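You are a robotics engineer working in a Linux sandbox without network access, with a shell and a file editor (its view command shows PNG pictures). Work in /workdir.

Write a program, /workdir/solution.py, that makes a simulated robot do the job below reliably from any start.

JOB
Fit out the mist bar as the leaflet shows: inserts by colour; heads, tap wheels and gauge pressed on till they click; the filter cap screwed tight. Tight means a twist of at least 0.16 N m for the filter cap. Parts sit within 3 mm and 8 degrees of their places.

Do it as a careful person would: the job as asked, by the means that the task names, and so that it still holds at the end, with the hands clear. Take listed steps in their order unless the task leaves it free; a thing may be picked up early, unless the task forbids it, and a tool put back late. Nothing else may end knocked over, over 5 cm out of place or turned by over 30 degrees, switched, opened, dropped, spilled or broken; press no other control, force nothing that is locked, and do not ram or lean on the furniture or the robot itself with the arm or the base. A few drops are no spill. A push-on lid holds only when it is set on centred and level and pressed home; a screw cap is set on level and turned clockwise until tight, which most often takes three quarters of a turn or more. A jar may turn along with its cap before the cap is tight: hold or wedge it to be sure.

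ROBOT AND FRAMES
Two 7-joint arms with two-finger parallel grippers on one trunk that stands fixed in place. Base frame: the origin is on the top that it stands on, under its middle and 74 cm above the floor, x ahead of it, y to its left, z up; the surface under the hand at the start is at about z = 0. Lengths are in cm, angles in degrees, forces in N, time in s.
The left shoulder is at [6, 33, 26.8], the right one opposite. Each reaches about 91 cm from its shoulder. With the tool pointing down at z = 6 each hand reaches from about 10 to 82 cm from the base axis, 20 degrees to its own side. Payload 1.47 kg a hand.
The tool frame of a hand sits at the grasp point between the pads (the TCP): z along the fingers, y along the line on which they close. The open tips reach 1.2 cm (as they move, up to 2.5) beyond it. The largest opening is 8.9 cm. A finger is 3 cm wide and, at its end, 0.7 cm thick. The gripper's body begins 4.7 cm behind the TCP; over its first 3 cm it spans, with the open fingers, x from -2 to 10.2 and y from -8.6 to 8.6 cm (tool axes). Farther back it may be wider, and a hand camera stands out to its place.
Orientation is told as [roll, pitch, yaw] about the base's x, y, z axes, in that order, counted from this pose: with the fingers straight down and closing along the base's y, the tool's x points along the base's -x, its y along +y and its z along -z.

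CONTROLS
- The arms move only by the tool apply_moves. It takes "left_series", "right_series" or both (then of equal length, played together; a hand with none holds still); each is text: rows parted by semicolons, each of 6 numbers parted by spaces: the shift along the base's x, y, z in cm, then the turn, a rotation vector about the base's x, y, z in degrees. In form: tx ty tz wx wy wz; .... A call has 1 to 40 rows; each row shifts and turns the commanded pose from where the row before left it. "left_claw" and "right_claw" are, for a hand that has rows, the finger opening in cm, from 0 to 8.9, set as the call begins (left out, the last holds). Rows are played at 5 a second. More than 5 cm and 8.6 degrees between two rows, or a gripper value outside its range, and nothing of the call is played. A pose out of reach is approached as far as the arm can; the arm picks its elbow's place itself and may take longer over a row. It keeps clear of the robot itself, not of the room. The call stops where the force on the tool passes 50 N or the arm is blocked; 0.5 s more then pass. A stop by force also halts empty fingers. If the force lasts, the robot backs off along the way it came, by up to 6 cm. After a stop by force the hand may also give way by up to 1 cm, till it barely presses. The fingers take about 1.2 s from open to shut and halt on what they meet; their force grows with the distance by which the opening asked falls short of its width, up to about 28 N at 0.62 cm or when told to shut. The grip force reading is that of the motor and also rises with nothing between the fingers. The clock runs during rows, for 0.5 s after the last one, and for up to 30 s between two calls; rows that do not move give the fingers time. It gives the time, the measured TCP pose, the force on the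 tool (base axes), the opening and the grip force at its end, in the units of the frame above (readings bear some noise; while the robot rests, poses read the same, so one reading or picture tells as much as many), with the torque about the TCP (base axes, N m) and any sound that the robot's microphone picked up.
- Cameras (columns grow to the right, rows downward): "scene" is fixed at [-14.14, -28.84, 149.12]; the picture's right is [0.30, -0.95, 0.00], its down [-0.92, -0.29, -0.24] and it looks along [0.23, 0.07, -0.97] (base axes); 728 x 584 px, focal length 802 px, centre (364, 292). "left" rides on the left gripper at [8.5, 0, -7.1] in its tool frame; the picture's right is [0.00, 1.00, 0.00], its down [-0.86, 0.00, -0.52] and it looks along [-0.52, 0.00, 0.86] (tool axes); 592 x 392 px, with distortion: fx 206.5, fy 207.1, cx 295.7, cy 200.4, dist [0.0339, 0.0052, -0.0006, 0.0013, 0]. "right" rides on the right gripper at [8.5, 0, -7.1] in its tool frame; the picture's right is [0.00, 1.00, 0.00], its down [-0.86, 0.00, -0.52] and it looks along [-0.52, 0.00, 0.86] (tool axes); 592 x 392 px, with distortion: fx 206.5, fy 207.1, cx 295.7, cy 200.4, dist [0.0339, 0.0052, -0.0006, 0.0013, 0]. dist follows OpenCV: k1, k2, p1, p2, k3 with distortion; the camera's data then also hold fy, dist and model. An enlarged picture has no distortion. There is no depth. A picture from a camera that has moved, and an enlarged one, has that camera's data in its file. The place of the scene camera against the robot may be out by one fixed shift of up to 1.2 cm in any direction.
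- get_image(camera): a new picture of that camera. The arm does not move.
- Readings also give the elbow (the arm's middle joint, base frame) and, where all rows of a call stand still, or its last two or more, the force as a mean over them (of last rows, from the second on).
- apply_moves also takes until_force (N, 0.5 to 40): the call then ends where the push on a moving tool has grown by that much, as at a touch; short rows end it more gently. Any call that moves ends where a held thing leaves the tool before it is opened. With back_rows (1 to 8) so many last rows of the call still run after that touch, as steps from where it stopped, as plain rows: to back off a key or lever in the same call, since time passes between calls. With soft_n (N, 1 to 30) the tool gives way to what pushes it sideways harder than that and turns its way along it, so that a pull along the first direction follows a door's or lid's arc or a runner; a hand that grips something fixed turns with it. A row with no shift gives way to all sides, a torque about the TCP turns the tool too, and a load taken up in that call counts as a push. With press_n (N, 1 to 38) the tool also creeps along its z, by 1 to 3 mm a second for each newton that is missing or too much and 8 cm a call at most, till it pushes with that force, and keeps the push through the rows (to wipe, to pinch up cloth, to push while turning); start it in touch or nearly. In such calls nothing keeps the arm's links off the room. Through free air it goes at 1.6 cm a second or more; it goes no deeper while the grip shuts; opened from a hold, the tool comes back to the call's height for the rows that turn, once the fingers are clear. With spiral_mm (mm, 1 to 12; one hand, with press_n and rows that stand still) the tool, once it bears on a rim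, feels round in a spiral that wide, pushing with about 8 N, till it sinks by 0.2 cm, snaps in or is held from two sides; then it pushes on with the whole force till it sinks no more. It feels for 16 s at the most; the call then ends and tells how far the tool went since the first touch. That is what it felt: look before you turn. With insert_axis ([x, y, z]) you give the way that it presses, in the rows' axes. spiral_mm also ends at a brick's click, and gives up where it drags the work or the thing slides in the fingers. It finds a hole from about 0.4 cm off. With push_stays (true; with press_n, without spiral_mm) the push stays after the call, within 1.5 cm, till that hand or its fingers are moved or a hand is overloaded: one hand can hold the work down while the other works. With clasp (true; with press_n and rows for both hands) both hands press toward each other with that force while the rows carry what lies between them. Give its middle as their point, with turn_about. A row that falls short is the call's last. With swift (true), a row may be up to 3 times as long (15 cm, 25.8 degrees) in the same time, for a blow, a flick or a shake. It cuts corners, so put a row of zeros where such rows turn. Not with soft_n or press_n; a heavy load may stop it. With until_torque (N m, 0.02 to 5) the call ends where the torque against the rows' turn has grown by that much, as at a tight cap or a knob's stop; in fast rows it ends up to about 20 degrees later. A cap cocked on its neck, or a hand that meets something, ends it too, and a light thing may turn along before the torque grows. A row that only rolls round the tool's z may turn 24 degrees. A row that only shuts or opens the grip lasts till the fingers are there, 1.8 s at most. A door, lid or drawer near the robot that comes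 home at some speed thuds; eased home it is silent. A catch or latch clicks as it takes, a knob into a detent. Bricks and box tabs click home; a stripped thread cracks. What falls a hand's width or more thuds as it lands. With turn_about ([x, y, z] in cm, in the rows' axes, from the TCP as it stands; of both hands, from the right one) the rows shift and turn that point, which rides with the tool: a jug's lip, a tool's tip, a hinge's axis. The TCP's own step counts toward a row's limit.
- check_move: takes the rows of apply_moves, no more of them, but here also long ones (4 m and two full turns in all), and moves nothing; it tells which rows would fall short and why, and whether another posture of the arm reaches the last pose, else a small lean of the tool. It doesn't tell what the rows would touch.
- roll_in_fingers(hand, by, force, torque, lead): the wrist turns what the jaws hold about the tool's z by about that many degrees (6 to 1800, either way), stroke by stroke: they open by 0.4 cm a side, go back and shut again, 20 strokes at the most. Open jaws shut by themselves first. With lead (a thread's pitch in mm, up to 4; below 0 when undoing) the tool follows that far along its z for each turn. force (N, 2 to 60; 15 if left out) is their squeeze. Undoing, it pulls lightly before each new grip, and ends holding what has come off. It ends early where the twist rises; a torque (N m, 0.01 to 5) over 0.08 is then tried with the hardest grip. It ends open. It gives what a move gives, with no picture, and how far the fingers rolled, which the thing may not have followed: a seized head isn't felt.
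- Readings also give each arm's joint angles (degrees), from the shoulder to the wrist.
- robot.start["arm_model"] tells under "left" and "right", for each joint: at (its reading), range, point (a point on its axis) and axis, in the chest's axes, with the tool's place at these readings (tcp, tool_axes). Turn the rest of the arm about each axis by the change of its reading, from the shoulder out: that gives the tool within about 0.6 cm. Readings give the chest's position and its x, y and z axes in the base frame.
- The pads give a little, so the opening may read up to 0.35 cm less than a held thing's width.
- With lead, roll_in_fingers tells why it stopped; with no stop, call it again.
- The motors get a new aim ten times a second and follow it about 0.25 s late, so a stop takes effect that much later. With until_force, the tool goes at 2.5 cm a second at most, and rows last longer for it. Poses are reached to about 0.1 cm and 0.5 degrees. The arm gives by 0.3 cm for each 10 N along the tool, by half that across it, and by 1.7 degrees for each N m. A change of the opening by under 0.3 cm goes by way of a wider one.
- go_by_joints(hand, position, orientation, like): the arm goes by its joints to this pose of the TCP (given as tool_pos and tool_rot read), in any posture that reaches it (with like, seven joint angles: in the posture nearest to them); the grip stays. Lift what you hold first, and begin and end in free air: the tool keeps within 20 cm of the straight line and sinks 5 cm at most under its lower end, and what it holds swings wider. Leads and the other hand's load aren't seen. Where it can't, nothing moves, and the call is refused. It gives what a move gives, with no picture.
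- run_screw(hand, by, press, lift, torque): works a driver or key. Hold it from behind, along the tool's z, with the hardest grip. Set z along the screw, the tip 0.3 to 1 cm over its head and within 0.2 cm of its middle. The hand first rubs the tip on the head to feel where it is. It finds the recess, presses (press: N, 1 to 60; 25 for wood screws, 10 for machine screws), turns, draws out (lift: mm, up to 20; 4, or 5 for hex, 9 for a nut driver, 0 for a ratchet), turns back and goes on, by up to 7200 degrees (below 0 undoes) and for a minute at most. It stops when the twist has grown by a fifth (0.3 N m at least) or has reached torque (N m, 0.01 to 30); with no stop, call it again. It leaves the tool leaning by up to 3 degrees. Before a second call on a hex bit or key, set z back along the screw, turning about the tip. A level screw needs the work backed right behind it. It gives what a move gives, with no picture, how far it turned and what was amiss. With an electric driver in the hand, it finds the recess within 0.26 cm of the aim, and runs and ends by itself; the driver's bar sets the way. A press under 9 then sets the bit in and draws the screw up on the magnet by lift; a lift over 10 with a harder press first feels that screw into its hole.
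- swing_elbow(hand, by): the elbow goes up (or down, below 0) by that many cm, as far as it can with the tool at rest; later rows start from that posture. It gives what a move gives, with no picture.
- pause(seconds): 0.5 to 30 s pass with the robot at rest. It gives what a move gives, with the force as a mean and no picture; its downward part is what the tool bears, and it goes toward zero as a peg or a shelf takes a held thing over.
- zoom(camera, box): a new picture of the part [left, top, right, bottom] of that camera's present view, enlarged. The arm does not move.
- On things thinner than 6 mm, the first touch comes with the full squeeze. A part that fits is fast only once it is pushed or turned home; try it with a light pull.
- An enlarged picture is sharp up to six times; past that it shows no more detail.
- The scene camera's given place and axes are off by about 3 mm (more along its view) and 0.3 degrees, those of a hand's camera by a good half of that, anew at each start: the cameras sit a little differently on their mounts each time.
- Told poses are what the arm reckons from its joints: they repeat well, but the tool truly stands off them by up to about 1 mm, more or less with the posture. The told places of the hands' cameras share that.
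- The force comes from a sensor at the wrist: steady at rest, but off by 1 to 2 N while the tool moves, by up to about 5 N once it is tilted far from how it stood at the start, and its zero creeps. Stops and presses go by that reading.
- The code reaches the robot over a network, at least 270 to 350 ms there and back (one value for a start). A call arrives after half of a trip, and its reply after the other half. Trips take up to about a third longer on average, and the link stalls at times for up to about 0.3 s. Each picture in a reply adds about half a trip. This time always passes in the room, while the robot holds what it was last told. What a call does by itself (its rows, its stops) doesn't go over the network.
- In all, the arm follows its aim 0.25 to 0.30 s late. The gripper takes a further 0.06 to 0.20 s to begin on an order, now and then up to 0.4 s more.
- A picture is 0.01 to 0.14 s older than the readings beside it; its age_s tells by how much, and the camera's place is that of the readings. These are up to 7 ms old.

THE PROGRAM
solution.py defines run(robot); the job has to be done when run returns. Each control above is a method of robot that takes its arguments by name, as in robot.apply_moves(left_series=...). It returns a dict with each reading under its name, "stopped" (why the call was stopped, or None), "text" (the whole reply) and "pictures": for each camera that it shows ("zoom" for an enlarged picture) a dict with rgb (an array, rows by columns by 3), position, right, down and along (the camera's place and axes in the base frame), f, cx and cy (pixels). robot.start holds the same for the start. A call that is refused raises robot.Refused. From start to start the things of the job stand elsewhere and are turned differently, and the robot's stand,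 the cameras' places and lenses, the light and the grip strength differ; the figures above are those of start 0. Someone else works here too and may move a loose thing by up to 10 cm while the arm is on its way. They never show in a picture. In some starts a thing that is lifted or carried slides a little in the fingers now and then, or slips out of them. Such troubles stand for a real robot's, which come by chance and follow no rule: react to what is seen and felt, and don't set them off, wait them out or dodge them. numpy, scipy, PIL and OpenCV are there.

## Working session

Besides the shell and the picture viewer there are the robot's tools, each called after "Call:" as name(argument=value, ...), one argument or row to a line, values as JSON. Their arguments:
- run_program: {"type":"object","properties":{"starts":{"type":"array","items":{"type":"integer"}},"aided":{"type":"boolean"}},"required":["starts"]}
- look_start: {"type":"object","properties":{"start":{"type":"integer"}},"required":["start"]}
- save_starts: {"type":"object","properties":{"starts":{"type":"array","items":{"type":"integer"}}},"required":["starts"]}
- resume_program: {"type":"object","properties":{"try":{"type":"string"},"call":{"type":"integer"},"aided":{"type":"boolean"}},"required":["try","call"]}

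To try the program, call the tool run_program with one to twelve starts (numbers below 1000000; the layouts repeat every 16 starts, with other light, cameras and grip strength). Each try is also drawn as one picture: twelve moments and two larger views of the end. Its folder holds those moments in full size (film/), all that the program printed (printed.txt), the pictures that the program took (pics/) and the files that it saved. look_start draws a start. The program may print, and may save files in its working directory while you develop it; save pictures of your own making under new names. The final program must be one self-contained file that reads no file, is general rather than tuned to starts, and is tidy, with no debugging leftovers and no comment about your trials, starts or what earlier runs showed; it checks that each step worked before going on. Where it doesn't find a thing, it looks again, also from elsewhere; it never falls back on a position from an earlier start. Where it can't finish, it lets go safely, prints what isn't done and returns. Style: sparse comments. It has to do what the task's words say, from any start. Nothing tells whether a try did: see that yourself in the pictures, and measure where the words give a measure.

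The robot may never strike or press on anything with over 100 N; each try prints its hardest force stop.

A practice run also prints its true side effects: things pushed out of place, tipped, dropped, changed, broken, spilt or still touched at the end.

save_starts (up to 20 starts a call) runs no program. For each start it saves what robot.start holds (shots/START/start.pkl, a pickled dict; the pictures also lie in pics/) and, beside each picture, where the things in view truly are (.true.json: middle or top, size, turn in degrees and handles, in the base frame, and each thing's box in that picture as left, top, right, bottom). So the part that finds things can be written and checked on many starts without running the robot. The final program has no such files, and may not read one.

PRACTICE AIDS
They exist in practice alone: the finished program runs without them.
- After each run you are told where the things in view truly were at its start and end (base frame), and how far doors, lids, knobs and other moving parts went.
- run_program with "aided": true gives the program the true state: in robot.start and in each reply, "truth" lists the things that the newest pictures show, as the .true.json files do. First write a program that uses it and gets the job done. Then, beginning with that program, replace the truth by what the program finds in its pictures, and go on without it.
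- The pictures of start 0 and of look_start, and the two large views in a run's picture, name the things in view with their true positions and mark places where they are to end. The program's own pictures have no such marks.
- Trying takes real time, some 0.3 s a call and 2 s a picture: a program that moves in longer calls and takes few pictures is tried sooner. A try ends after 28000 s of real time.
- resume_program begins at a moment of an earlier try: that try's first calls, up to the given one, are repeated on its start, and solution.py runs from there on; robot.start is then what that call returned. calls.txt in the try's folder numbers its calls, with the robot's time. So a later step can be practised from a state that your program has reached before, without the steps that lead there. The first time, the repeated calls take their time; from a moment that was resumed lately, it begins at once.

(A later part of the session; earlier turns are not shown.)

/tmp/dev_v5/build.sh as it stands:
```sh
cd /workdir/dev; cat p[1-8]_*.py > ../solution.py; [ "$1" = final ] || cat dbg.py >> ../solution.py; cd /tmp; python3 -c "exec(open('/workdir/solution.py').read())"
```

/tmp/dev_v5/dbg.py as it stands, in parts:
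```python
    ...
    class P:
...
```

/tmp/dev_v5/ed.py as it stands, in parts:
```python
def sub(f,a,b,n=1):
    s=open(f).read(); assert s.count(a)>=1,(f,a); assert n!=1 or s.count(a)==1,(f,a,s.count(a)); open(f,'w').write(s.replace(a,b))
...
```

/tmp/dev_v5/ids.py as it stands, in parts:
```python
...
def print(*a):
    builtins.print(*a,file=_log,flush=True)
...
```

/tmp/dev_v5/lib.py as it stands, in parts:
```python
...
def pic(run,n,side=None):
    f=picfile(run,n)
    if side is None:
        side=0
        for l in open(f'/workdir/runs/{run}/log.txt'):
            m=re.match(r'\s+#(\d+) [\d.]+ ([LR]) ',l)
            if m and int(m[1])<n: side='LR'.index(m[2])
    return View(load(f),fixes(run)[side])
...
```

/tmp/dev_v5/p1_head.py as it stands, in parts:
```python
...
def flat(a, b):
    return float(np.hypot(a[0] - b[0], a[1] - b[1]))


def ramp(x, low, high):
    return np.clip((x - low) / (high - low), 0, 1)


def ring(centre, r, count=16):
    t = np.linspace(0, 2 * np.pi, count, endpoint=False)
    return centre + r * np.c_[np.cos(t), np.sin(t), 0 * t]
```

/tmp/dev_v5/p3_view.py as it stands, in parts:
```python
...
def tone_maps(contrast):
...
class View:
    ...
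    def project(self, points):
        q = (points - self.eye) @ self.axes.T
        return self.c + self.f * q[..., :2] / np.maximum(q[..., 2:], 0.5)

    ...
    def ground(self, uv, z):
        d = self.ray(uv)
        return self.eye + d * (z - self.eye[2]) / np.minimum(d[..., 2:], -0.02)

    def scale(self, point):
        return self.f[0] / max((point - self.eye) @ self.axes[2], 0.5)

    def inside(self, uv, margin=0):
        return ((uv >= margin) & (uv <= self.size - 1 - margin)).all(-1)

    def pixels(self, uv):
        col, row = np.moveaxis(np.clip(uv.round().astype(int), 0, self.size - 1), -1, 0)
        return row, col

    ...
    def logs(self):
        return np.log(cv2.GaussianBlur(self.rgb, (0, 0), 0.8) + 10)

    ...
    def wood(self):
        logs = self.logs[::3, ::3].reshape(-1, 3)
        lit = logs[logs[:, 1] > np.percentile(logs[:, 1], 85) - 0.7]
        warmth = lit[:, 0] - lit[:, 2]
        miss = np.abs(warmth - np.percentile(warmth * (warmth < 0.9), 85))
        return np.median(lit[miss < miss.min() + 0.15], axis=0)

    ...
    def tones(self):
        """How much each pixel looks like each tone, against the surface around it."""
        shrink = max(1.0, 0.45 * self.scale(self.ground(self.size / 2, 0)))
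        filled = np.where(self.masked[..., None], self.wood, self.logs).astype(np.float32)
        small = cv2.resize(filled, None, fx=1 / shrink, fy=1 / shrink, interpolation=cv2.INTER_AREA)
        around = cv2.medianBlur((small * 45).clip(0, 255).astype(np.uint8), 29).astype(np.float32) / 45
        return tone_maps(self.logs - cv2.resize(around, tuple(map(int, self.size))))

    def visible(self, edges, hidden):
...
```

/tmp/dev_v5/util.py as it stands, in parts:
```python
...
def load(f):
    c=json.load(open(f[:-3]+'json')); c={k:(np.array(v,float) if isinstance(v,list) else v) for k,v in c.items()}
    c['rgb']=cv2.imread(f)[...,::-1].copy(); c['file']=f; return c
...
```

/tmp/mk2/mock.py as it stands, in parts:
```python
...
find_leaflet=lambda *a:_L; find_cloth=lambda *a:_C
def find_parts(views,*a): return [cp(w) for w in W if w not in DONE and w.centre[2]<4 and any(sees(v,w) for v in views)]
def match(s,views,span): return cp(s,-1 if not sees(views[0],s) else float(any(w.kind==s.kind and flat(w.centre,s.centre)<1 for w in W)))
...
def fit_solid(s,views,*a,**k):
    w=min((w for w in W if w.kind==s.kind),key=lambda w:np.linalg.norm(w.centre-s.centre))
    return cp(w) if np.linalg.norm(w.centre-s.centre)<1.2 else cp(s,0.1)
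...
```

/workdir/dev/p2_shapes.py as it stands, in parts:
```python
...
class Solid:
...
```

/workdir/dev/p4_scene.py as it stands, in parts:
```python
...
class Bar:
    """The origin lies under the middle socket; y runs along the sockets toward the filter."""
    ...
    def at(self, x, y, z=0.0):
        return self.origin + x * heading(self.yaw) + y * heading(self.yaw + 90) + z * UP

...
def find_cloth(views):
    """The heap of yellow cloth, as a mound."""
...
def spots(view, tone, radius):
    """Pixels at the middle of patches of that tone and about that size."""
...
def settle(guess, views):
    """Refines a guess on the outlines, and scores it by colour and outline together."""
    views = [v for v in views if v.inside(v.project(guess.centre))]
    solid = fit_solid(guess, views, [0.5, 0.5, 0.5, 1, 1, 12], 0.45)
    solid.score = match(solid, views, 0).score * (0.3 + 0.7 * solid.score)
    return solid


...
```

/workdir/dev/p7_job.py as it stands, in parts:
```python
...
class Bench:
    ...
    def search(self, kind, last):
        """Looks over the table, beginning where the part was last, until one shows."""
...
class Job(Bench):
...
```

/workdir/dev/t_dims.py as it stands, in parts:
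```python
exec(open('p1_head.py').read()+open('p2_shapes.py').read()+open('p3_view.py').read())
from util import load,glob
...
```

View /tmp/m.png

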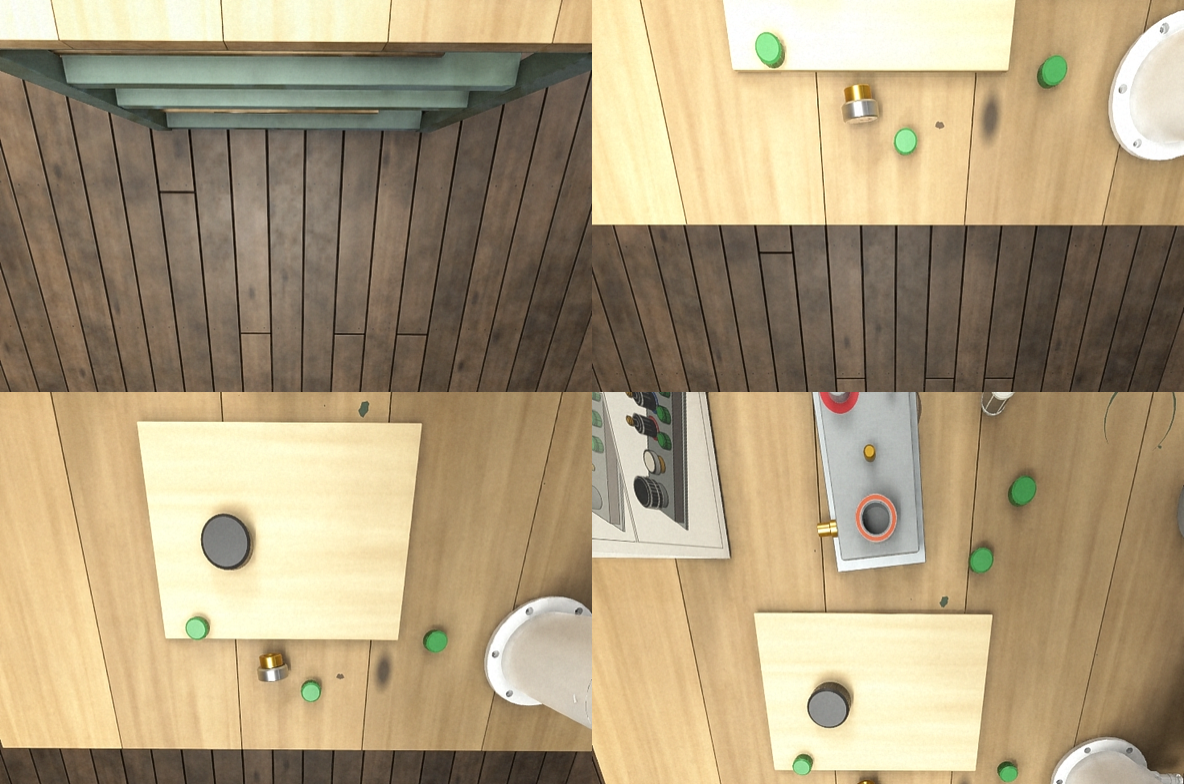

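```bash
cd /workdir/dev; cat > t_cap.py <<'E'
from lib import *
import sys
for run in ('022_start79','019_start47'):
    ns=[int(m[1]) for l in open(f'/workdir/runs/{run}/log.txt') for m in [re.match(r'\s+#(\d+) pic',l)] if m]
    vs=[pic(run,n) for n in ns[:8]]
    s=Solid('cap',np.array([41.65,21.7,2.5]))
    for i,v in enumerate(vs):
        uv=v.project(s.centre)
        if v.inside(uv,-40):
            r,c=v.pixels(v.project(s.at(3.2)))
            print(i,uv.round(),round(match(s,[v],.45).score,2),round(fit_solid(s,[v],[.5,.5,.5,1,1,12],.45).score,2),'tones',v.tones[:,r,c].round(2),[u.round() for u in spots(v,'black',2.46) if np.linalg.norm(u-uv)<30])
    print('all',match(s,vs,.9).score,settle(s,vs).score)
    print([(p.kind,p.centre.round(1),round(p.lean),round(p.score,2)) for p in find_parts(vs[1:4]) if flat(p.centre,s.centre)<5])
E
python3 t_cap.py; grep '^survey' ../runs/022_start79/log.txt | grep -o '<[a-z]* \[4[0-3][^>]*>'
```

```text
2 [228. 151.] 0.45 0.91 tones [0.   0.   0.   0.   0.48 0.   0.27] [array([227., 144.])]
3 [237. 313.] 0.12 0.97 tones [0.   0.   0.   0.   0.   0.   0.14] []
all 0.28226958149124265 0.2673700944587204
[]
2 [235. 154.] 0.63 0.93 tones [0.   0.   0.   0.   0.67 0.   0.57] [array([234., 149.])]
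3 [243. 313.] 0.1 0.99 tones [0. 0. 0. 0. 0. 0. 0.] []
all 0.34395338278965604 0.348118630269739
[]
<bar [40.01 -16.18] 6.26>
```

```bash
cd /workdir/dev; cat > t_cap2.py <<'E'
from lib import *
import sys
rows=[]
for f in sorted(glob.glob('/workdir/runs/0[12][0-9]_start*/log.txt')):
    run=f.split('/')[3]
    if run[:3] not in('019','021','022'): continue
    T=open(f).read()
    ns=[int(x) for x in re.findall(r'#(\d+) pic',T)]
    m=re.search(r'examine  . <cap[^>]*>[^<]*<cap \[(.*?)\]',T)
    if not m: continue
    s=Solid('cap',np.array(m[1].split(),float)); out=[]
    for v in [pic(run,n) for n in ns[:8]]:
        if v.inside(v.project(s.centre),20):
            r,c=v.pixels(v.project(s.at(3.2)+ring(0,1.2)))
            shrink=max(1.0,0.45*v.scale(v.ground(v.size/2,0)))
            small=cv2.resize(v.logs,None,fx=1/shrink,fy=1/shrink,interpolation=cv2.INTER_AREA)
            around=cv2.resize(cv2.medianBlur((small*45).clip(0,255).astype(np.uint8),29).astype(np.float32)/45,tuple(map(int,v.size)))
            C=np.median((v.logs-around)[r,c],0); P=np.median((v.logs-v.wood)[r,c],0)
            out.append(f"m{match(s,[v],.45).score:.2f} r{C[0]:.2f} b-r{C[2]-C[0]:.2f} (wood r{P[0]:.2f} b-r{P[2]-P[0]:.2f})")
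    print(run,'found' if '<cap' in re.search(r'survey.*',T)[0] else 'MISSED',' | '.join(out))
E
python3 t_cap2.py
```

```text
019_start32 found m0.96 r-1.01 b-r0.46 (wood r-0.96 b-r0.45) | m0.93 r-1.07 b-r0.45 (wood r-0.87 b-r0.45)
019_start34 found m0.91 r-0.76 b-r0.50 (wood r-0.92 b-r0.47) | m0.93 r-0.63 b-r0.47 (wood r-0.62 b-r0.48)
019_start35 found m0.88 r-0.72 b-r0.47 (wood r-0.89 b-r0.47) | m0.88 r-0.71 b-r0.45 (wood r-0.65 b-r0.48)
019_start38 found m0.92 r-0.72 b-r0.49 (wood r-0.84 b-r0.47) | m-1.00 r-0.55 b-r0.46 (wood r-0.60 b-r0.47)
019_start40 found m0.92 r-0.91 b-r0.52 (wood r-1.18 b-r0.49) | m0.94 r-0.85 b-r0.49 (wood r-0.97 b-r0.48)
019_start44 found m0.94 r-0.89 b-r0.52 (wood r-1.15 b-r0.48) | m0.94 r-0.94 b-r0.51 (wood r-0.98 b-r0.48)
019_start46 found m0.85 r-0.64 b-r0.42 (wood r-0.63 b-r0.44) | m0.83 r-0.47 b-r0.41 (wood r-0.35 b-r0.46)
019_start47 MISSED m0.66 r-0.62 b-r0.22 (wood r-0.44 b-r0.44) | m0.09 r-0.38 b-r0.09 (wood r-0.17 b-r0.44)
021_start49 found m0.91 r-0.82 b-r0.50 (wood r-1.03 b-r0.47) | m0.93 r-0.72 b-r0.48 (wood r-0.73 b-r0.48)
021_start52 found m0.94 r-0.84 b-r0.50 (wood r-1.22 b-r0.47) | m0.95 r-0.87 b-r0.50 (wood r-1.01 b-r0.48) | m0.94 r-0.86 b-r0.49 (wood r-0.87 b-r0.49)
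021_start53 found m0.94 r-0.80 b-r0.49 (wood r-0.90 b-r0.47) | m0.94 r-0.71 b-r0.45 (wood r-0.59 b-r0.46)
021_start55 found m0.93 r-0.74 b-r0.48 (wood r-0.83 b-r0.48)
021_start56 found m0.94 r-0.90 b-r0.51 (wood r-1.18 b-r0.49) | m0.95 r-0.85 b-r0.49 (wood r-1.00 b-r0.47)
021_start57 found m0.90 r-0.74 b-r0.49 (wood r-0.95 b-r0.48) | m0.93 r-0.56 b-r0.46 (wood r-0.57 b-r0.48)
021_start58 found m-1.00 r-0.68 b-r0.45 (wood r-1.22 b-r0.45) | m0.92 r-0.75 b-r0.46 (wood r-0.91 b-r0.46)
021_start59 found m0.86 r-0.55 b-r0.42 (wood r-0.48 b-r0.45) | m0.86 r-0.48 b-r0.43 (wood r-0.36 b-r0.48)
021_start61 found m0.58 r-0.77 b-r0.25 (wood r-0.67 b-r0.43) | m0.61 r-0.57 b-r0.24 (wood r-0.33 b-r0.45) | m0.59 r-0.61 b-r0.22 (wood r-0.27 b-r0.45)
021_start62 found m0.84 r-0.63 b-r0.42 (wood r-0.63 b-r0.44) | m0.86 r-0.45 b-r0.40 (wood r-0.35 b-r0.46)
022_start64 found m0.95 r-1.02 b-r0.44 (wood r-0.98 b-r0.45) | m0.94 r-1.09 b-r0.46 (wood r-0.87 b-r0.47)
022_start66 found m0.91 r-0.78 b-r0.51 (wood r-0.94 b-r0.47) | m0.93 r-0.61 b-r0.46 (wood r-0.58 b-r0.47)
022_start67 found m0.90 r-0.71 b-r0.44 (wood r-0.89 b-r0.45) | m0.92 r-0.70 b-r0.45 (wood r-0.64 b-r0.48)
022_start70 found m0.90 r-0.72 b-r0.49 (wood r-0.85 b-r0.46) | m0.67 r-0.58 b-r0.47 (wood r-0.64 b-r0.47)
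022_start72 found m0.94 r-0.90 b-r0.51 (wood r-1.20 b-r0.49) | m0.94 r-0.86 b-r0.49 (wood r-1.01 b-r0.48)
022_start74 found m0.93 r-0.85 b-r0.49 (wood r-1.00 b-r0.48)
022_start76 found m0.94 r-0.85 b-r0.50 (wood r-1.15 b-r0.48) | m0.94 r-0.91 b-r0.50 (wood r-0.99 b-r0.48)
022_start77 found m-1.00 r-0.86 b-r0.35 (wood r-0.72 b-r0.45) | m0.97 r-0.68 b-r0.34 (wood r-0.43 b-r0.47) | m0.93 r-0.71 b-r0.33 (wood r-0.31 b-r0.48)
022_start78 found m0.85 r-0.66 b-r0.45 (wood r-0.66 b-r0.46) | m0.86 r-0.48 b-r0.43 (wood r-0.37 b-r0.47)
022_start79 MISSED m0.46 r-0.61 b-r0.17 (wood r-0.44 b-r0.43) | m0.13 r-0.50 b-r0.17 (wood r-0.21 b-r0.44)
```

```bash
cd /workdir/dev; python3 - <<'E'
from ed import *
sub('p3_view.py','''        return tone_maps(self.logs - cv2.resize(around, tuple(map(int, self.size))))
''','''        around = cv2.resize(around, tuple(map(int, self.size)))
        red = around[..., :1]
        bleached = ramp(red, np.log(240), np.log(255)) * ramp(red - self.logs[..., :1], 0.2, 0.35)
        around += bleached * (self.wood - self.wood[0] + red - around)  # overexposed wood has lost its hue
        return tone_maps(self.logs - around)
''')
E
sh build.sh; cat > t_sv2.py <<'E'
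import os; os.environ['OMP_NUM_THREADS']=os.environ['OPENBLAS_NUM_THREADS']='1'
from lib import *
import sys,pickle,collections
cv2.setNumThreads(1)
class R: start=pickle.load(open('/workdir/shots/12/start.pkl','rb'))
for run in sys.argv[1:]:
    T=open(f'/workdir/runs/{run}/log.txt').read(); ns=[int(x) for x in re.findall(r'#(\d+) pic',T)]
    S=re.search(r'survey.*',T)[0]; m=re.match(r'survey <bar \[(.*?)\] (\S+)>',S)
    old=[(k,np.array(c.split(),float),float(s)) for k,c,s in re.findall(r'<(\w+) \[([^\]]*)\] l\S+ h\S+ s(\S+?)>',S)]
    j=Job(R); j.bar=Bar(np.r_[np.array(m[1].split(),float),0],float(m[2]),['red']*5)
    vs=[pic(run,n) for n in ns[:8]]; j.furniture=find_leaflet(vs,j.bar)+find_cloth(vs)
    for v in vs: v.fixtures=j.fixtures
    P=find_parts(vs); d=[]
    for p in P:
        o=[s for k,c,s in old if k==p.kind and flat(c,p.centre)<1.5]
        if not o: d.append(f'NEW {p.kind}{p.centre[:2].round()} l{p.lean:.0f} {p.score:.2f}')
        elif abs(o[0]-p.score)>.08: d.append(f'{p.kind} {o[0]}->{p.score:.2f}')
    d+=[f'GONE {k}{c[:2].round()} {s}' for k,c,s in old if not any(k==p.kind and flat(c,p.centre)<1.5 for p in P)]
    print(run,len(old),len(P),d,flush=True)
E
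pkill -STOP -f /tmp/mk2/mock.py; echo 022_start79 019_start47 021_start61 022_start77 022_start74 021_start59 022_start78 021_start49 022_start64 022_start66 021_start52 021_start53 | xargs -n6 -P2 python3 t_sv2.py; pkill -CONT -f /tmp/mk2/mock.py
```

```text
022_start78 18 18 []
022_start79 18 19 ['NEW cap[42. 22.] l0 0.88']
021_start49 18 18 []
019_start47 18 19 ['NEW cap[42. 22.] l0 0.90']
022_start64 19 19 []
021_start61 18 18 ['cap 0.58->0.93']
022_start66 19 19 []
022_start77 18 18 []
021_start52 19 19 ['red 0.94->0.39']
022_start74 18 19 ['NEW blue[ 24. -50.] l0 0.71']
021_start53 19 19 ['red 0.94->0.40']
021_start59 19 19 ['blue 0.81->0.55']
```

```bash
cd /workdir; ls; ls runs | tail -20; ps aux | grep mock | head; ls /tmp/mk2/r*.txt | wc -l; wc -l dev/p*.py solution.py
```

```text
dev
pics
runs
shots
solution.py
start0
021_start52
021_start53
021_start55
021_start56
021_start57
021_start58
021_start59
021_start61
021_start62
022_start64
022_start66
022_start67
022_start70
022_start72
022_start74
022_start76
022_start77
022_start78
022_start79
023_start76
agent    11057  0.0  0.1   5260  4244 ?        S    08:45   0:00 sh -c seq 51 100 | xargs -P2 -I{} sh -c "RAND={} python3 /tmp/mk2/mock.py \$(({} % 16)) 2>&1 | uniq | tail -12 > /tmp/mk2/r{}.txt"
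agent    11059  0.0  0.0   3660  2412 ?        S    08:45   0:00 xargs -P2 -I{} sh -c RAND={} python3 /tmp/mk2/mock.py $(({} % 16)) 2>&1 | uniq | tail -12 > /tmp/mk2/r{}.txt
agent    11167  0.0  0.1   5260  4188 ?        S    08:47   0:00 sh -c RAND=53 python3 /tmp/mk2/mock.py $((53 % 16)) 2>&1 | uniq | tail -12 > /tmp/mk2/r53.txt
agent    11172  0.0  0.1   5260  4252 ?        S    08:47   0:00 sh -c RAND=54 python3 /tmp/mk2/mock.py $((54 % 16)) 2>&1 | uniq | tail -12 > /tmp/mk2/r54.txt
agent    11217  0.0  0.0   4320  2624 ?        S    08:50   0:00 grep mock
4
    55 dev/p1_head.py
   185 dev/p2_shapes.py
   187 dev/p3_view.py
   325 dev/p4_scene.py
   259 dev/p5_arm.py
   118 dev/p6_grasp.py
   548 dev/p7_job.py
  1729 solution.py
  3406 total
```

```bash
cd /tmp/mk2; for f in r*.txt; do echo "$f: $(tail -1 $f | cut -c1-200)"; done | head -60; grep -l "Not done\|no way\|Traceback" r*.txt
```

```text
r51.txt: layout 3: fitted 18 calls 478 pics 96 clock 695 cpu 115
r52.txt: layout 4: fitted 18 calls 418 pics 84 clock 615 cpu 99
r53.txt: 
r54.txt: 
```

```bash
pkill xargs; pkill -f /tmp/mk2/mock.py; cd /workdir; cat dev/build.sh; cat dev/p1_head.py dev/p2_shapes.py dev/p3_view.py
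```

```text
cd /workdir/dev; cat p[1-8]_*.py > ../solution.py; [ "$1" = final ] || cat dbg.py >> ../solution.py; cd /tmp; python3 -c "exec(open('/workdir/solution.py').read())"
"""Fits out the seedling mist bar: tap wheels, inserts, heads, gauge, filter screen, filter cap.

Lengths are in cm, angles in degrees, forces in N.
"""
import itertools
from contextlib import suppress
from dataclasses import dataclass, field
from functools import cached_property, lru_cache

import cv2
import numpy as np
from scipy.linalg import block_diag
from scipy.ndimage import gaussian_filter1d
from scipy.spatial import ConvexHull
from scipy.spatial.transform import Rotation

UP = np.array([0.0, 0.0, 1.0])


def unit(v):
    v = np.asarray(v, float)
    return v / (np.linalg.norm(v, axis=-1, keepdims=True) + 1e-12)


def heading(deg):
    return np.array([np.cos(np.radians(deg)), np.sin(np.radians(deg)), 0.0])


def bearing(v):
    return np.degrees(np.arctan2(v[1], v[0]))


def turned(deg):
    return (deg + 180.0) % 360.0 - 180.0


def angle(a, b):
    return np.degrees(np.arccos(np.clip(np.dot(a, b), -1, 1)))


def spin(rotvec):
    return Rotation.from_rotvec(rotvec).as_matrix()


def flat(a, b):
    return float(np.hypot(a[0] - b[0], a[1] - b[1]))


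def ramp(x, low, high):
    return np.clip((x - low) / (high - low), 0, 1)


def ring(centre, r, count=16):
    t = np.linspace(0, 2 * np.pi, count, endpoint=False)
    return centre + r * np.c_[np.cos(t), np.sin(t), 0 * t]


# ---------------------------------------------------------------- shapes

TONES = ("green", "red", "blue", "yellow", "black", "white", "grey", "plain")


class Shape:
    """A solid of revolution: rings of (height, radius, tone of the surface up to the next ring)."""

    def __init__(self, marks, rings, band, tips, bore=None, crease=None):
        self.marks = marks  # the tones that give it away, with the radius of their patches
        self.z, self.r = np.array([r[:2] for r in rings], float).T
        self.tones = [r[2] for r in rings[:-1]]
        self.polished = "grey" in marks
        self.band = band  # heights between which the pads can hold it
        self.tips = tips  # height of the fingertips in the grip that fits it
        self.bore = bore  # shares of the radius inside and outside the hole in its underside
        self.crease = crease  # a ring that shows as an edge from all sides
        self.height, self.radius = self.z.max(), self.r.max()
        self.normals = unit(np.c_[np.diff(self.z), -np.diff(self.r)])

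    def exposed(self, points, eye):
        sight = points[:, None] + unit(eye - points)[:, None] * np.arange(0.15, 6, 0.2)[:, None]
        radius = np.interp(sight[..., 2], self.z + 1e-6 * np.arange(len(self.z)), self.r, left=0, right=0)
        return (np.hypot(sight[..., 0], sight[..., 1]) > radius - 0.02).all(1)

    @cached_property
    def skin(self):
        """Patches of the coloured surface as (points, normals scaled by area, tones)."""
        patches = []
        for i, tone in enumerate(self.tones):
            length = np.hypot(self.z[i + 1] - self.z[i], self.r[i + 1] - self.r[i])
            count = int(np.ceil(length / min(0.45, self.radius / 2.5))) if tone in TONES[:-1] else 0
            for f in (np.arange(count) + 0.5) / max(count, 1):
                z, r = np.interp(f, (0, 1), self.z[i:i + 2]), np.interp(f, (0, 1), self.r[i:i + 2])
                patches.append((ring(UP * z, r), ring(UP * self.normals[i, 1], self.normals[i, 0]) * r * length / count,
                                np.full(16, TONES.index(tone))))
        return tuple(np.concatenate(column) for column in zip(*patches))


def plug(tone, r, h, low, high, tips, bore=None):
    return Shape({tone: r}, [(0, 0, tone), (0, r - low, tone), (low, r, tone), (h - high, r, tone),
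                             (h, r - high, tone), (h, 0, None)], (low, h - high), tips, bore=bore)


INSERTS = ("red", "blue", "yellow")
REVERSIBLE = INSERTS + ("screen",)
SHAPES = {
    "wheel": plug("green", 1.2, 1.72, 0.1, 0.2, tips=0.5, bore=(0.2, 0.68)),
    **{colour: plug(colour, 0.6, 3.0, 0.13, 0.13, tips=1.95) for colour in INSERTS},
    "head": Shape({"black": 1.4},
                  [(0, 0, "black"), (0, 1.35, "black"), (0.05, 1.4, "black"), (3.3, 1.4, "black"), (3.6, 1.1, "black"),
                   (3.6, 0.45, "black"), (4.6, 0.45, "yellow"), (4.6, 0.5, "yellow"), (4.75, 0.65, "yellow"),
                   (5.25, 0.65, "yellow"), (5.4, 0.5, "yellow"), (5.4, 0, None)], (0.1, 3.3), tips=1.6),
    "gauge": Shape({"white": 1.8, "grey": 1.0, "yellow": 1.0},
                   [(0, 0, "yellow"), (0, 1.3, "yellow"), (1.4, 1.3, "grey"), (1.4, 1.8, "grey"), (2.55, 1.8, "grey"),
                    (2.7, 1.68, "white"), (2.7, 0, None)], (1.45, 2.55), tips=1.1, crease=5),
    "screen": Shape({"white": 1.2},
                    [(0, 0, "white"), (0, 1.1, "white"), (0.1, 1.2, "white"), (0.3, 1.2, "plain"), (3.9, 1.2, "white"),
                     (4.08, 1.2, "white"), (4.2, 1.08, "white"), (4.2, 0, None)], (0.1, 4.1), tips=3.05),
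    "cap": plug("black", 2.46, 3.2, 0.06, 0.3, tips=1.6, bore=(0.6, 0.88)),
}


@dataclass(eq=False)
class Solid:
    kind: str
    centre: np.ndarray
    axis: np.ndarray = field(default_factory=UP.copy)
    score: float = 0.0
    give = 1

    @property
    def shape(self):
        return SHAPES[self.kind]

    @property
    def lean(self):
        return angle(self.axis, UP)

    @property
    def depth(self):
        """How far it reaches below its centre."""
        rise = (self.shape.z - self.shape.height / 2) * self.axis[2]
        return float(np.max(self.shape.r * np.hypot(*self.axis[:2]) - rise))

    def at(self, height):
        return self.centre + self.axis * (height - self.shape.height / 2)

    def moved(self, rotation, shift):
        return Solid(self.kind, rotation @ self.centre + shift, rotation @ self.axis, self.score)

    def flipped(self):
        return Solid(self.kind, self.centre, -self.axis, self.score)

    def frame(self, toward):
        u = toward - self.axis * (toward @ self.axis)
        if np.linalg.norm(u) < 1e-6:
            u = np.cross(self.axis, [0.6, 0.8, 0.1])
        return np.array([unit(u), np.cross(self.axis, unit(u)), self.axis])

    @property
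    def corners(self):
        local = np.concatenate([ring(UP * z, r) for z, r in zip(self.shape.z[1:-1], self.shape.r[1:-1])])
        return self.at(0) + local @ self.frame(UP)

    def distance(self, points):
        d = points - self.centre
        along = d @ self.axis
        side = np.linalg.norm(d - along[..., None] * self.axis, axis=-1) - self.shape.radius
        end = np.abs(along) - self.shape.height / 2
        return np.hypot(np.maximum(side, 0), np.maximum(end, 0)) + np.minimum(np.maximum(side, end), 0)

    def skin(self, eye):
        """Visible patches as (points, apparent areas, tones)."""
        frame = self.frame(eye - self.at(0))
        local_eye = frame @ (eye - self.at(0))
        points, normals, tones = self.shape.skin
        areas = (normals * unit(local_eye - points)).sum(1)
        if self.shape.polished:  # it mirrors the table wherever it does not face up
            areas = areas * (0.02 + ramp(unit(normals) @ frame[:, 2], 0.3, 0.7))
        keep = areas > 0
        keep[keep] = self.shape.exposed(points[keep], local_eye)
        return self.at(0) + points[keep] @ frame, areas[keep], tones[keep]

    def edges(self, eye):
        """The visible outline as (points, tangents, outward directions, tones)."""
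        s, foot = self.shape, self.at(0)
        frame = self.frame(eye - foot)
        local_eye = frame @ (eye - foot)
        normal, step, out = s.normals, np.clip(s.radius / 9, 0.08, 0.2), []

        def facing(k, cos):
            return normal[k, 0] * (local_eye[0] * cos - s.r[k]) + normal[k, 1] * (local_eye[2] - s.z[k])

        def add(z, r, t, tangent, outward, tone):
            e = np.c_[np.cos(t), np.sin(t), 0 * t]
            along = np.cross(UP, e) if tangent is None else e * tangent[0] + UP * tangent[1]
            edge = (e * np.reshape(r, (-1, 1)) + UP * np.reshape(z, (-1, 1)), along, e * outward[0] + UP * outward[1])
            if tone and (tone != "grey" or self.lean > 45):
                out.append((*edge, np.full(len(t), TONES.index(tone))))

        for i in range(1, len(s.z) - 1):
            t = np.linspace(0, 2 * np.pi, int(2 * np.pi * s.r[i] / step), endpoint=False)
            below, above = facing(i - 1, np.cos(t)) > 0, facing(i, np.cos(t)) > 0
            if normal[i - 1, 0] * normal[i, 1] - normal[i - 1, 1] * normal[i, 0] > 1e-6:
                for seen, k in ((below & ~above, i - 1), (above & ~below, i)):
                    add(s.z[i], s.r[i], t[seen], None, normal[i - 1] + normal[i], s.tones[k])
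            if i == s.crease and np.linalg.norm(local_eye) > 15:  # from closer, it shows as a band
                add(s.z[i], s.r[i], t[below & above], None, (normal[i, 1], -normal[i, 0]), s.tones[i])
            if normal[i, 0] > 1e-6 and abs(facing(i, 0)) < normal[i, 0] * local_eye[0]:
                side = np.arccos(-facing(i, 0) / (normal[i, 0] * local_eye[0]))
                n = int((s.z[i + 1] - s.z[i]) * unit(local_eye)[0] / step + 0.5)
                f = np.tile((np.arange(n) + 0.5) / max(n, 1), 2)
                add(s.z[i] + f * (s.z[i + 1] - s.z[i]), s.r[i] + f * (s.r[i + 1] - s.r[i]),
                    np.repeat([side, -side], n), (-normal[i, 1], normal[i, 0]), normal[i], s.tones[i])
        points, tangents, outward, tones = (np.concatenate(column) for column in zip(*out))
        keep = s.exposed(points, local_eye)
        return foot + points[keep] @ frame, tangents[keep] @ frame, outward[keep] @ frame, tones[keep]


def standing(kind, foot):
    return Solid(kind, foot + UP * SHAPES[kind].height / 2)


class Block:
    """A convex obstacle; one that gives may be brushed that many times deeper."""

    def __init__(self, *corners, give=1):
        self.corners, self.give = np.vstack(corners), give
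        self.centre = self.corners.mean(0)
        self.faces = np.unique(ConvexHull(self.corners).equations.round(6), axis=0)

    def distance(self, points):
        return (points @ self.faces[:, :3].T + self.faces[:, 3]).max(-1)


def pillar(foot, r, height):
    return Block(ring(foot - UP, r), ring(foot + UP * height, r))


def circle(centre, r, tone, sign=1):
    e = ring(0, 1, int(20 + 16 * r))
    return centre + r * e, np.cross(UP, e), sign * e, np.full(len(e), TONES.index(tone))

# ---------------------------------------------------------------- pictures and model fitting

TONE_MIX = np.array([[-1, 1, 0], [1, -1, 0], [-1, 0, 1], [0.5, 0.5, -1], [-0.5, -0.4, -0.1], [-0.3, 0, 1.3],
                     [-1, 0, 1], [0, 0, 0]])


def tone_maps(contrast):
    r, g, b = np.moveaxis(contrast, -1, 0)
    green = ramp(2 * g - r - b, 0.25, 0.45) * ramp(g - r, 0.1, 0.2)
    blue = ramp(b - r, 0.55, 0.75) * ramp(b - g, 0.25, 0.4)
    red = ramp(r - g, 0.2, 0.4)
    yellow = ramp((r + g) / 2 - b, 0.25, 0.5) * ramp(g, -0.8, -0.5) * (1 - red) * (1 - green)
    neutral = (1 - green) * (1 - blue)
    black = np.maximum(ramp(1.5 * (b - r) - r, 0.75, 1.05) * ramp(-r, 0.2, 0.45),
                       ramp(b - r, 0.25, 0.35) * ramp(-r, 0.0, 0.2)) * neutral
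    white = ramp(b - r + 0.08 * ramp(b, 0.15, 0.25), 0.19, 0.3) * ramp(r, -0.3, -0.1) * neutral
    grey = ramp(b - r, 0.15, 0.27) * neutral
    return np.stack([green, red, blue, yellow, black, white, grey]).astype(np.float32)


class View:
    """A picture and its camera; `fix` is the correction of the camera's mount (shift, turn)."""

    def __init__(self, picture, fix=None):
        rgb = np.asarray(picture["rgb"])
        self.f = np.array([picture["f"], picture.get("fy", picture["f"])], float)
        self.c = np.array([picture["cx"], picture["cy"]], float) - 0.5
        if picture.get("dist") is not None:
            lens = np.array([[self.f[0], 0, self.c[0]], [0, self.f[1], self.c[1]], [0, 0, 1]])
            rgb = cv2.undistort(rgb, lens, np.array(picture["dist"], float))
        self.rgb = rgb.astype(np.float32)
        self.size = np.array(rgb.shape[1::-1])
        self.told_eye = np.array(picture["position"], float)
        self.told_axes = np.array([picture["right"], picture["down"], picture["along"]], float)
        self.fix = np.zeros(6) if fix is None else fix
        self.hand, self.fixtures = [], []

    @property
    def eye(self):
        return self.told_eye + self.fix[:3] @ self.told_axes

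    @property
    def axes(self):
        return self.told_axes + np.cross(self.fix[3:] @ self.told_axes, self.told_axes)

    def project(self, points):
        q = (points - self.eye) @ self.axes.T
        return self.c + self.f * q[..., :2] / np.maximum(q[..., 2:], 0.5)

    def ray(self, uv):
        q = (np.asarray(uv, float) - self.c) / self.f
        return unit(np.concatenate([q, np.ones_like(q[..., :1])], -1) @ self.axes)

    def ground(self, uv, z):
        d = self.ray(uv)
        return self.eye + d * (z - self.eye[2]) / np.minimum(d[..., 2:], -0.02)

    def scale(self, point):
        return self.f[0] / max((point - self.eye) @ self.axes[2], 0.5)

    def inside(self, uv, margin=0):
        return ((uv >= margin) & (uv <= self.size - 1 - margin)).all(-1)

    def pixels(self, uv):
        col, row = np.moveaxis(np.clip(uv.round().astype(int), 0, self.size - 1), -1, 0)
        return row, col

    def cover(self, things, grow=2):
        mask = np.zeros(self.rgb.shape[:2], np.uint8)
        for thing in things:
            corners = thing.corners
            ahead = (corners - self.eye) @ self.axes[2]
            if ahead.max() > 2:
                near, far = np.nonzero((ahead[:, None] < 2) & (ahead > 2))
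                cut = ((2 - ahead[near]) / (ahead[far] - ahead[near]))[:, None]
                corners = np.vstack([corners[ahead > 2], corners[near] * (1 - cut) + corners[far] * cut])
                cv2.fillConvexPoly(mask, cv2.convexHull(self.project(corners).round().astype(np.int32)), 1)
        return cv2.dilate(mask, np.ones((2 * grow + 1,) * 2, np.uint8)) > 0

    @cached_property
    def logs(self):
        return np.log(cv2.GaussianBlur(self.rgb, (0, 0), 0.8) + 10)

    @cached_property
    def wood(self):
        logs = self.logs[::3, ::3].reshape(-1, 3)
        lit = logs[logs[:, 1] > np.percentile(logs[:, 1], 85) - 0.7]
        warmth = lit[:, 0] - lit[:, 2]
        miss = np.abs(warmth - np.percentile(warmth * (warmth < 0.9), 85))
        return np.median(lit[miss < miss.min() + 0.15], axis=0)

    @cached_property
    def masked(self):
        return self.cover(self.fixtures + self.hand)

    @cached_property
    def plain_tones(self):
        return tone_maps(self.logs - self.wood)

    @cached_property
    def tones(self):
        """How much each pixel looks like each tone, against the surface around it."""
        shrink = max(1.0, 0.45 * self.scale(self.ground(self.size / 2, 0)))
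        filled = np.where(self.masked[..., None], self.wood, self.logs).astype(np.float32)
        small = cv2.resize(filled, None, fx=1 / shrink, fy=1 / shrink, interpolation=cv2.INTER_AREA)
        around = cv2.medianBlur((small * 45).clip(0, 255).astype(np.uint8), 29).astype(np.float32) / 45
        around = cv2.resize(around, tuple(map(int, self.size)))
        red = around[..., :1]
        bleached = ramp(red, np.log(240), np.log(255)) * ramp(red - self.logs[..., :1], 0.2, 0.35)
        around += bleached * (self.wood - self.wood[0] + red - around)  # overexposed wood has lost its hue
        return tone_maps(self.logs - around)

    def visible(self, edges, hidden):
        uv = self.project(edges[0])
        keep = self.inside(uv, 4) & ~hidden[self.pixels(uv)]
        return tuple(column[keep] for column in edges)

    def measure(self, edges, reach):
        """Offsets (px) from the model's edges to the picture's, their weights, and px per cm of shift."""
        points, tangents, outward, tones = edges
        uv = self.project(points)
        tangent = unit(self.project(points + 0.01 * tangents) - uv)
        normal = tangent[:, ::-1] * [1, -1]
        normal *= np.where(((self.project(points + 0.01 * outward) - uv) * normal).sum(1) < 0, -1, 1)[:, None]
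        s = np.arange(-np.ceil(reach) - 8, np.ceil(reach) + 8.1, 0.5)
        colour = 0
        for aside in (-1.2, 0, 1.2):
            at = ((uv + aside * tangent)[:, None] + s[:, None] * normal[:, None]).astype(np.float32)
            colour = colour + cv2.remap(self.rgb, at, None, cv2.INTER_LINEAR, borderMode=cv2.BORDER_REPLICATE) / 3
        sharp, soft = (-gaussian_filter1d(np.log(colour + 12), width, axis=1, order=1) for width in (2, 7))
        toned = [np.einsum("nmk,nk->nm", change, TONE_MIX[tones]) for change in (sharp, soft)]
        plain = [np.linalg.norm(change, axis=-1) for change in (sharp, soft)]
        fall = np.maximum(3 * (toned[0] - 0.85 * np.maximum(toned[1], 0)),  # shadows have soft edges
                          1.2 * (plain[0] - 0.85 * plain[1]))
        peak = (np.minimum(fall, 0.1 + 0.3 * fall) * (np.abs(s) <= reach) * (1 - 0.5 * (s / reach) ** 2)).argmax(1)
        rows = np.arange(len(uv))
        strength = fall[rows, peak]
        slope = np.linalg.norm(gaussian_filter1d(colour, 1.6, axis=1, order=1), axis=-1)
        near = np.abs(np.arange(len(s)) - peak[:, None]) <= 3
        top = np.clip((slope * near).argmax(1), 1, len(s) - 2)
        a, b, c = (slope[rows, top + k] for k in (-1, 0, 1))
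        offset = s[top] + 0.5 * np.clip((c - a) / (2 * np.maximum(2 * b - a - c, 1e-6)), -0.5, 0.5)
        weight = np.clip((strength - 0.015) / 0.025, 0, 1) * (b >= np.maximum(a, c))
        gain = np.stack([((self.project(points + 0.01 * e) - uv) * normal).sum(1) for e in np.eye(3)], 1) / 0.01
        return offset, weight, gain


def robust(offset, weight, reach):
    return weight * np.clip(1 - (offset / (0.6 * reach + 0.8)) ** 2, 0, 1) ** 2


def fit_solid(solid, views, spread, reach, axes=np.eye(3)):
    """Moves a copy of the solid onto the pictures' edges.

    `spread` is the prior on shift (cm) and turn (degrees) along `axes`; `reach` is the first search
    distance (cm). Each view may be slightly out of place, and edges may read slightly wide or narrow.
    The copy's score is the share of its outline that was found.
    """
    s = Solid(solid.kind, solid.centre, solid.axis)
    basis = np.kron(np.eye(2), axes)
    slack = np.r_[0.3, np.full(3 * len(views), 0.05 if len(views) > 1 else 0.001)]
    prior = block_diag(basis @ np.diag(1 / np.r_[spread[:3], np.radians(spread[3:])] ** 2) @ basis.T, np.diag(slack ** -2))
    hidden = [view.cover(view.hand, int(0.2 * view.scale(s.centre))) for view in views]
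    moved = np.zeros(len(prior))
    for shrink in (1, 1, 0.7, 0.5, 0.35, 0.25, 0.15, 0.1, 0, 0):
        normal, pull, found, total = prior.copy(), -prior @ moved, 0.0, 0
        for k, view in enumerate(views):
            own = slice(7 + 3 * k, 10 + 3 * k)
            edges = view.visible(s.moved(np.eye(3), moved[own]).edges(view.eye), hidden[k])
            if len(edges[0]) < 8:
                continue
            px = float(np.clip(reach * shrink * view.scale(s.centre), 2.0, 45.0))
            offset, weight, gain = view.measure(edges, px)
            offset -= moved[6]
            jac = np.zeros((len(offset), len(prior)))
            jac[:, :7], jac[:, own] = np.c_[gain, np.cross(edges[0] - s.centre, gain), np.ones(len(gain))], gain
            w = robust(offset, weight, px) / (len(offset) * (0.15 + 0.02 * px) ** 2)
            normal += jac.T @ (jac * w[:, None])
            pull += jac.T @ (offset * w)
            found += (weight * (np.abs(offset) < 1.2)).sum()
            total += len(offset)
        step = np.linalg.solve(normal, pull)
        moved += step
        s.centre, s.axis = s.centre + step[:3], spin(step[3:6]) @ s.axis
        s.score = found / max(total, 1)
    return s
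```

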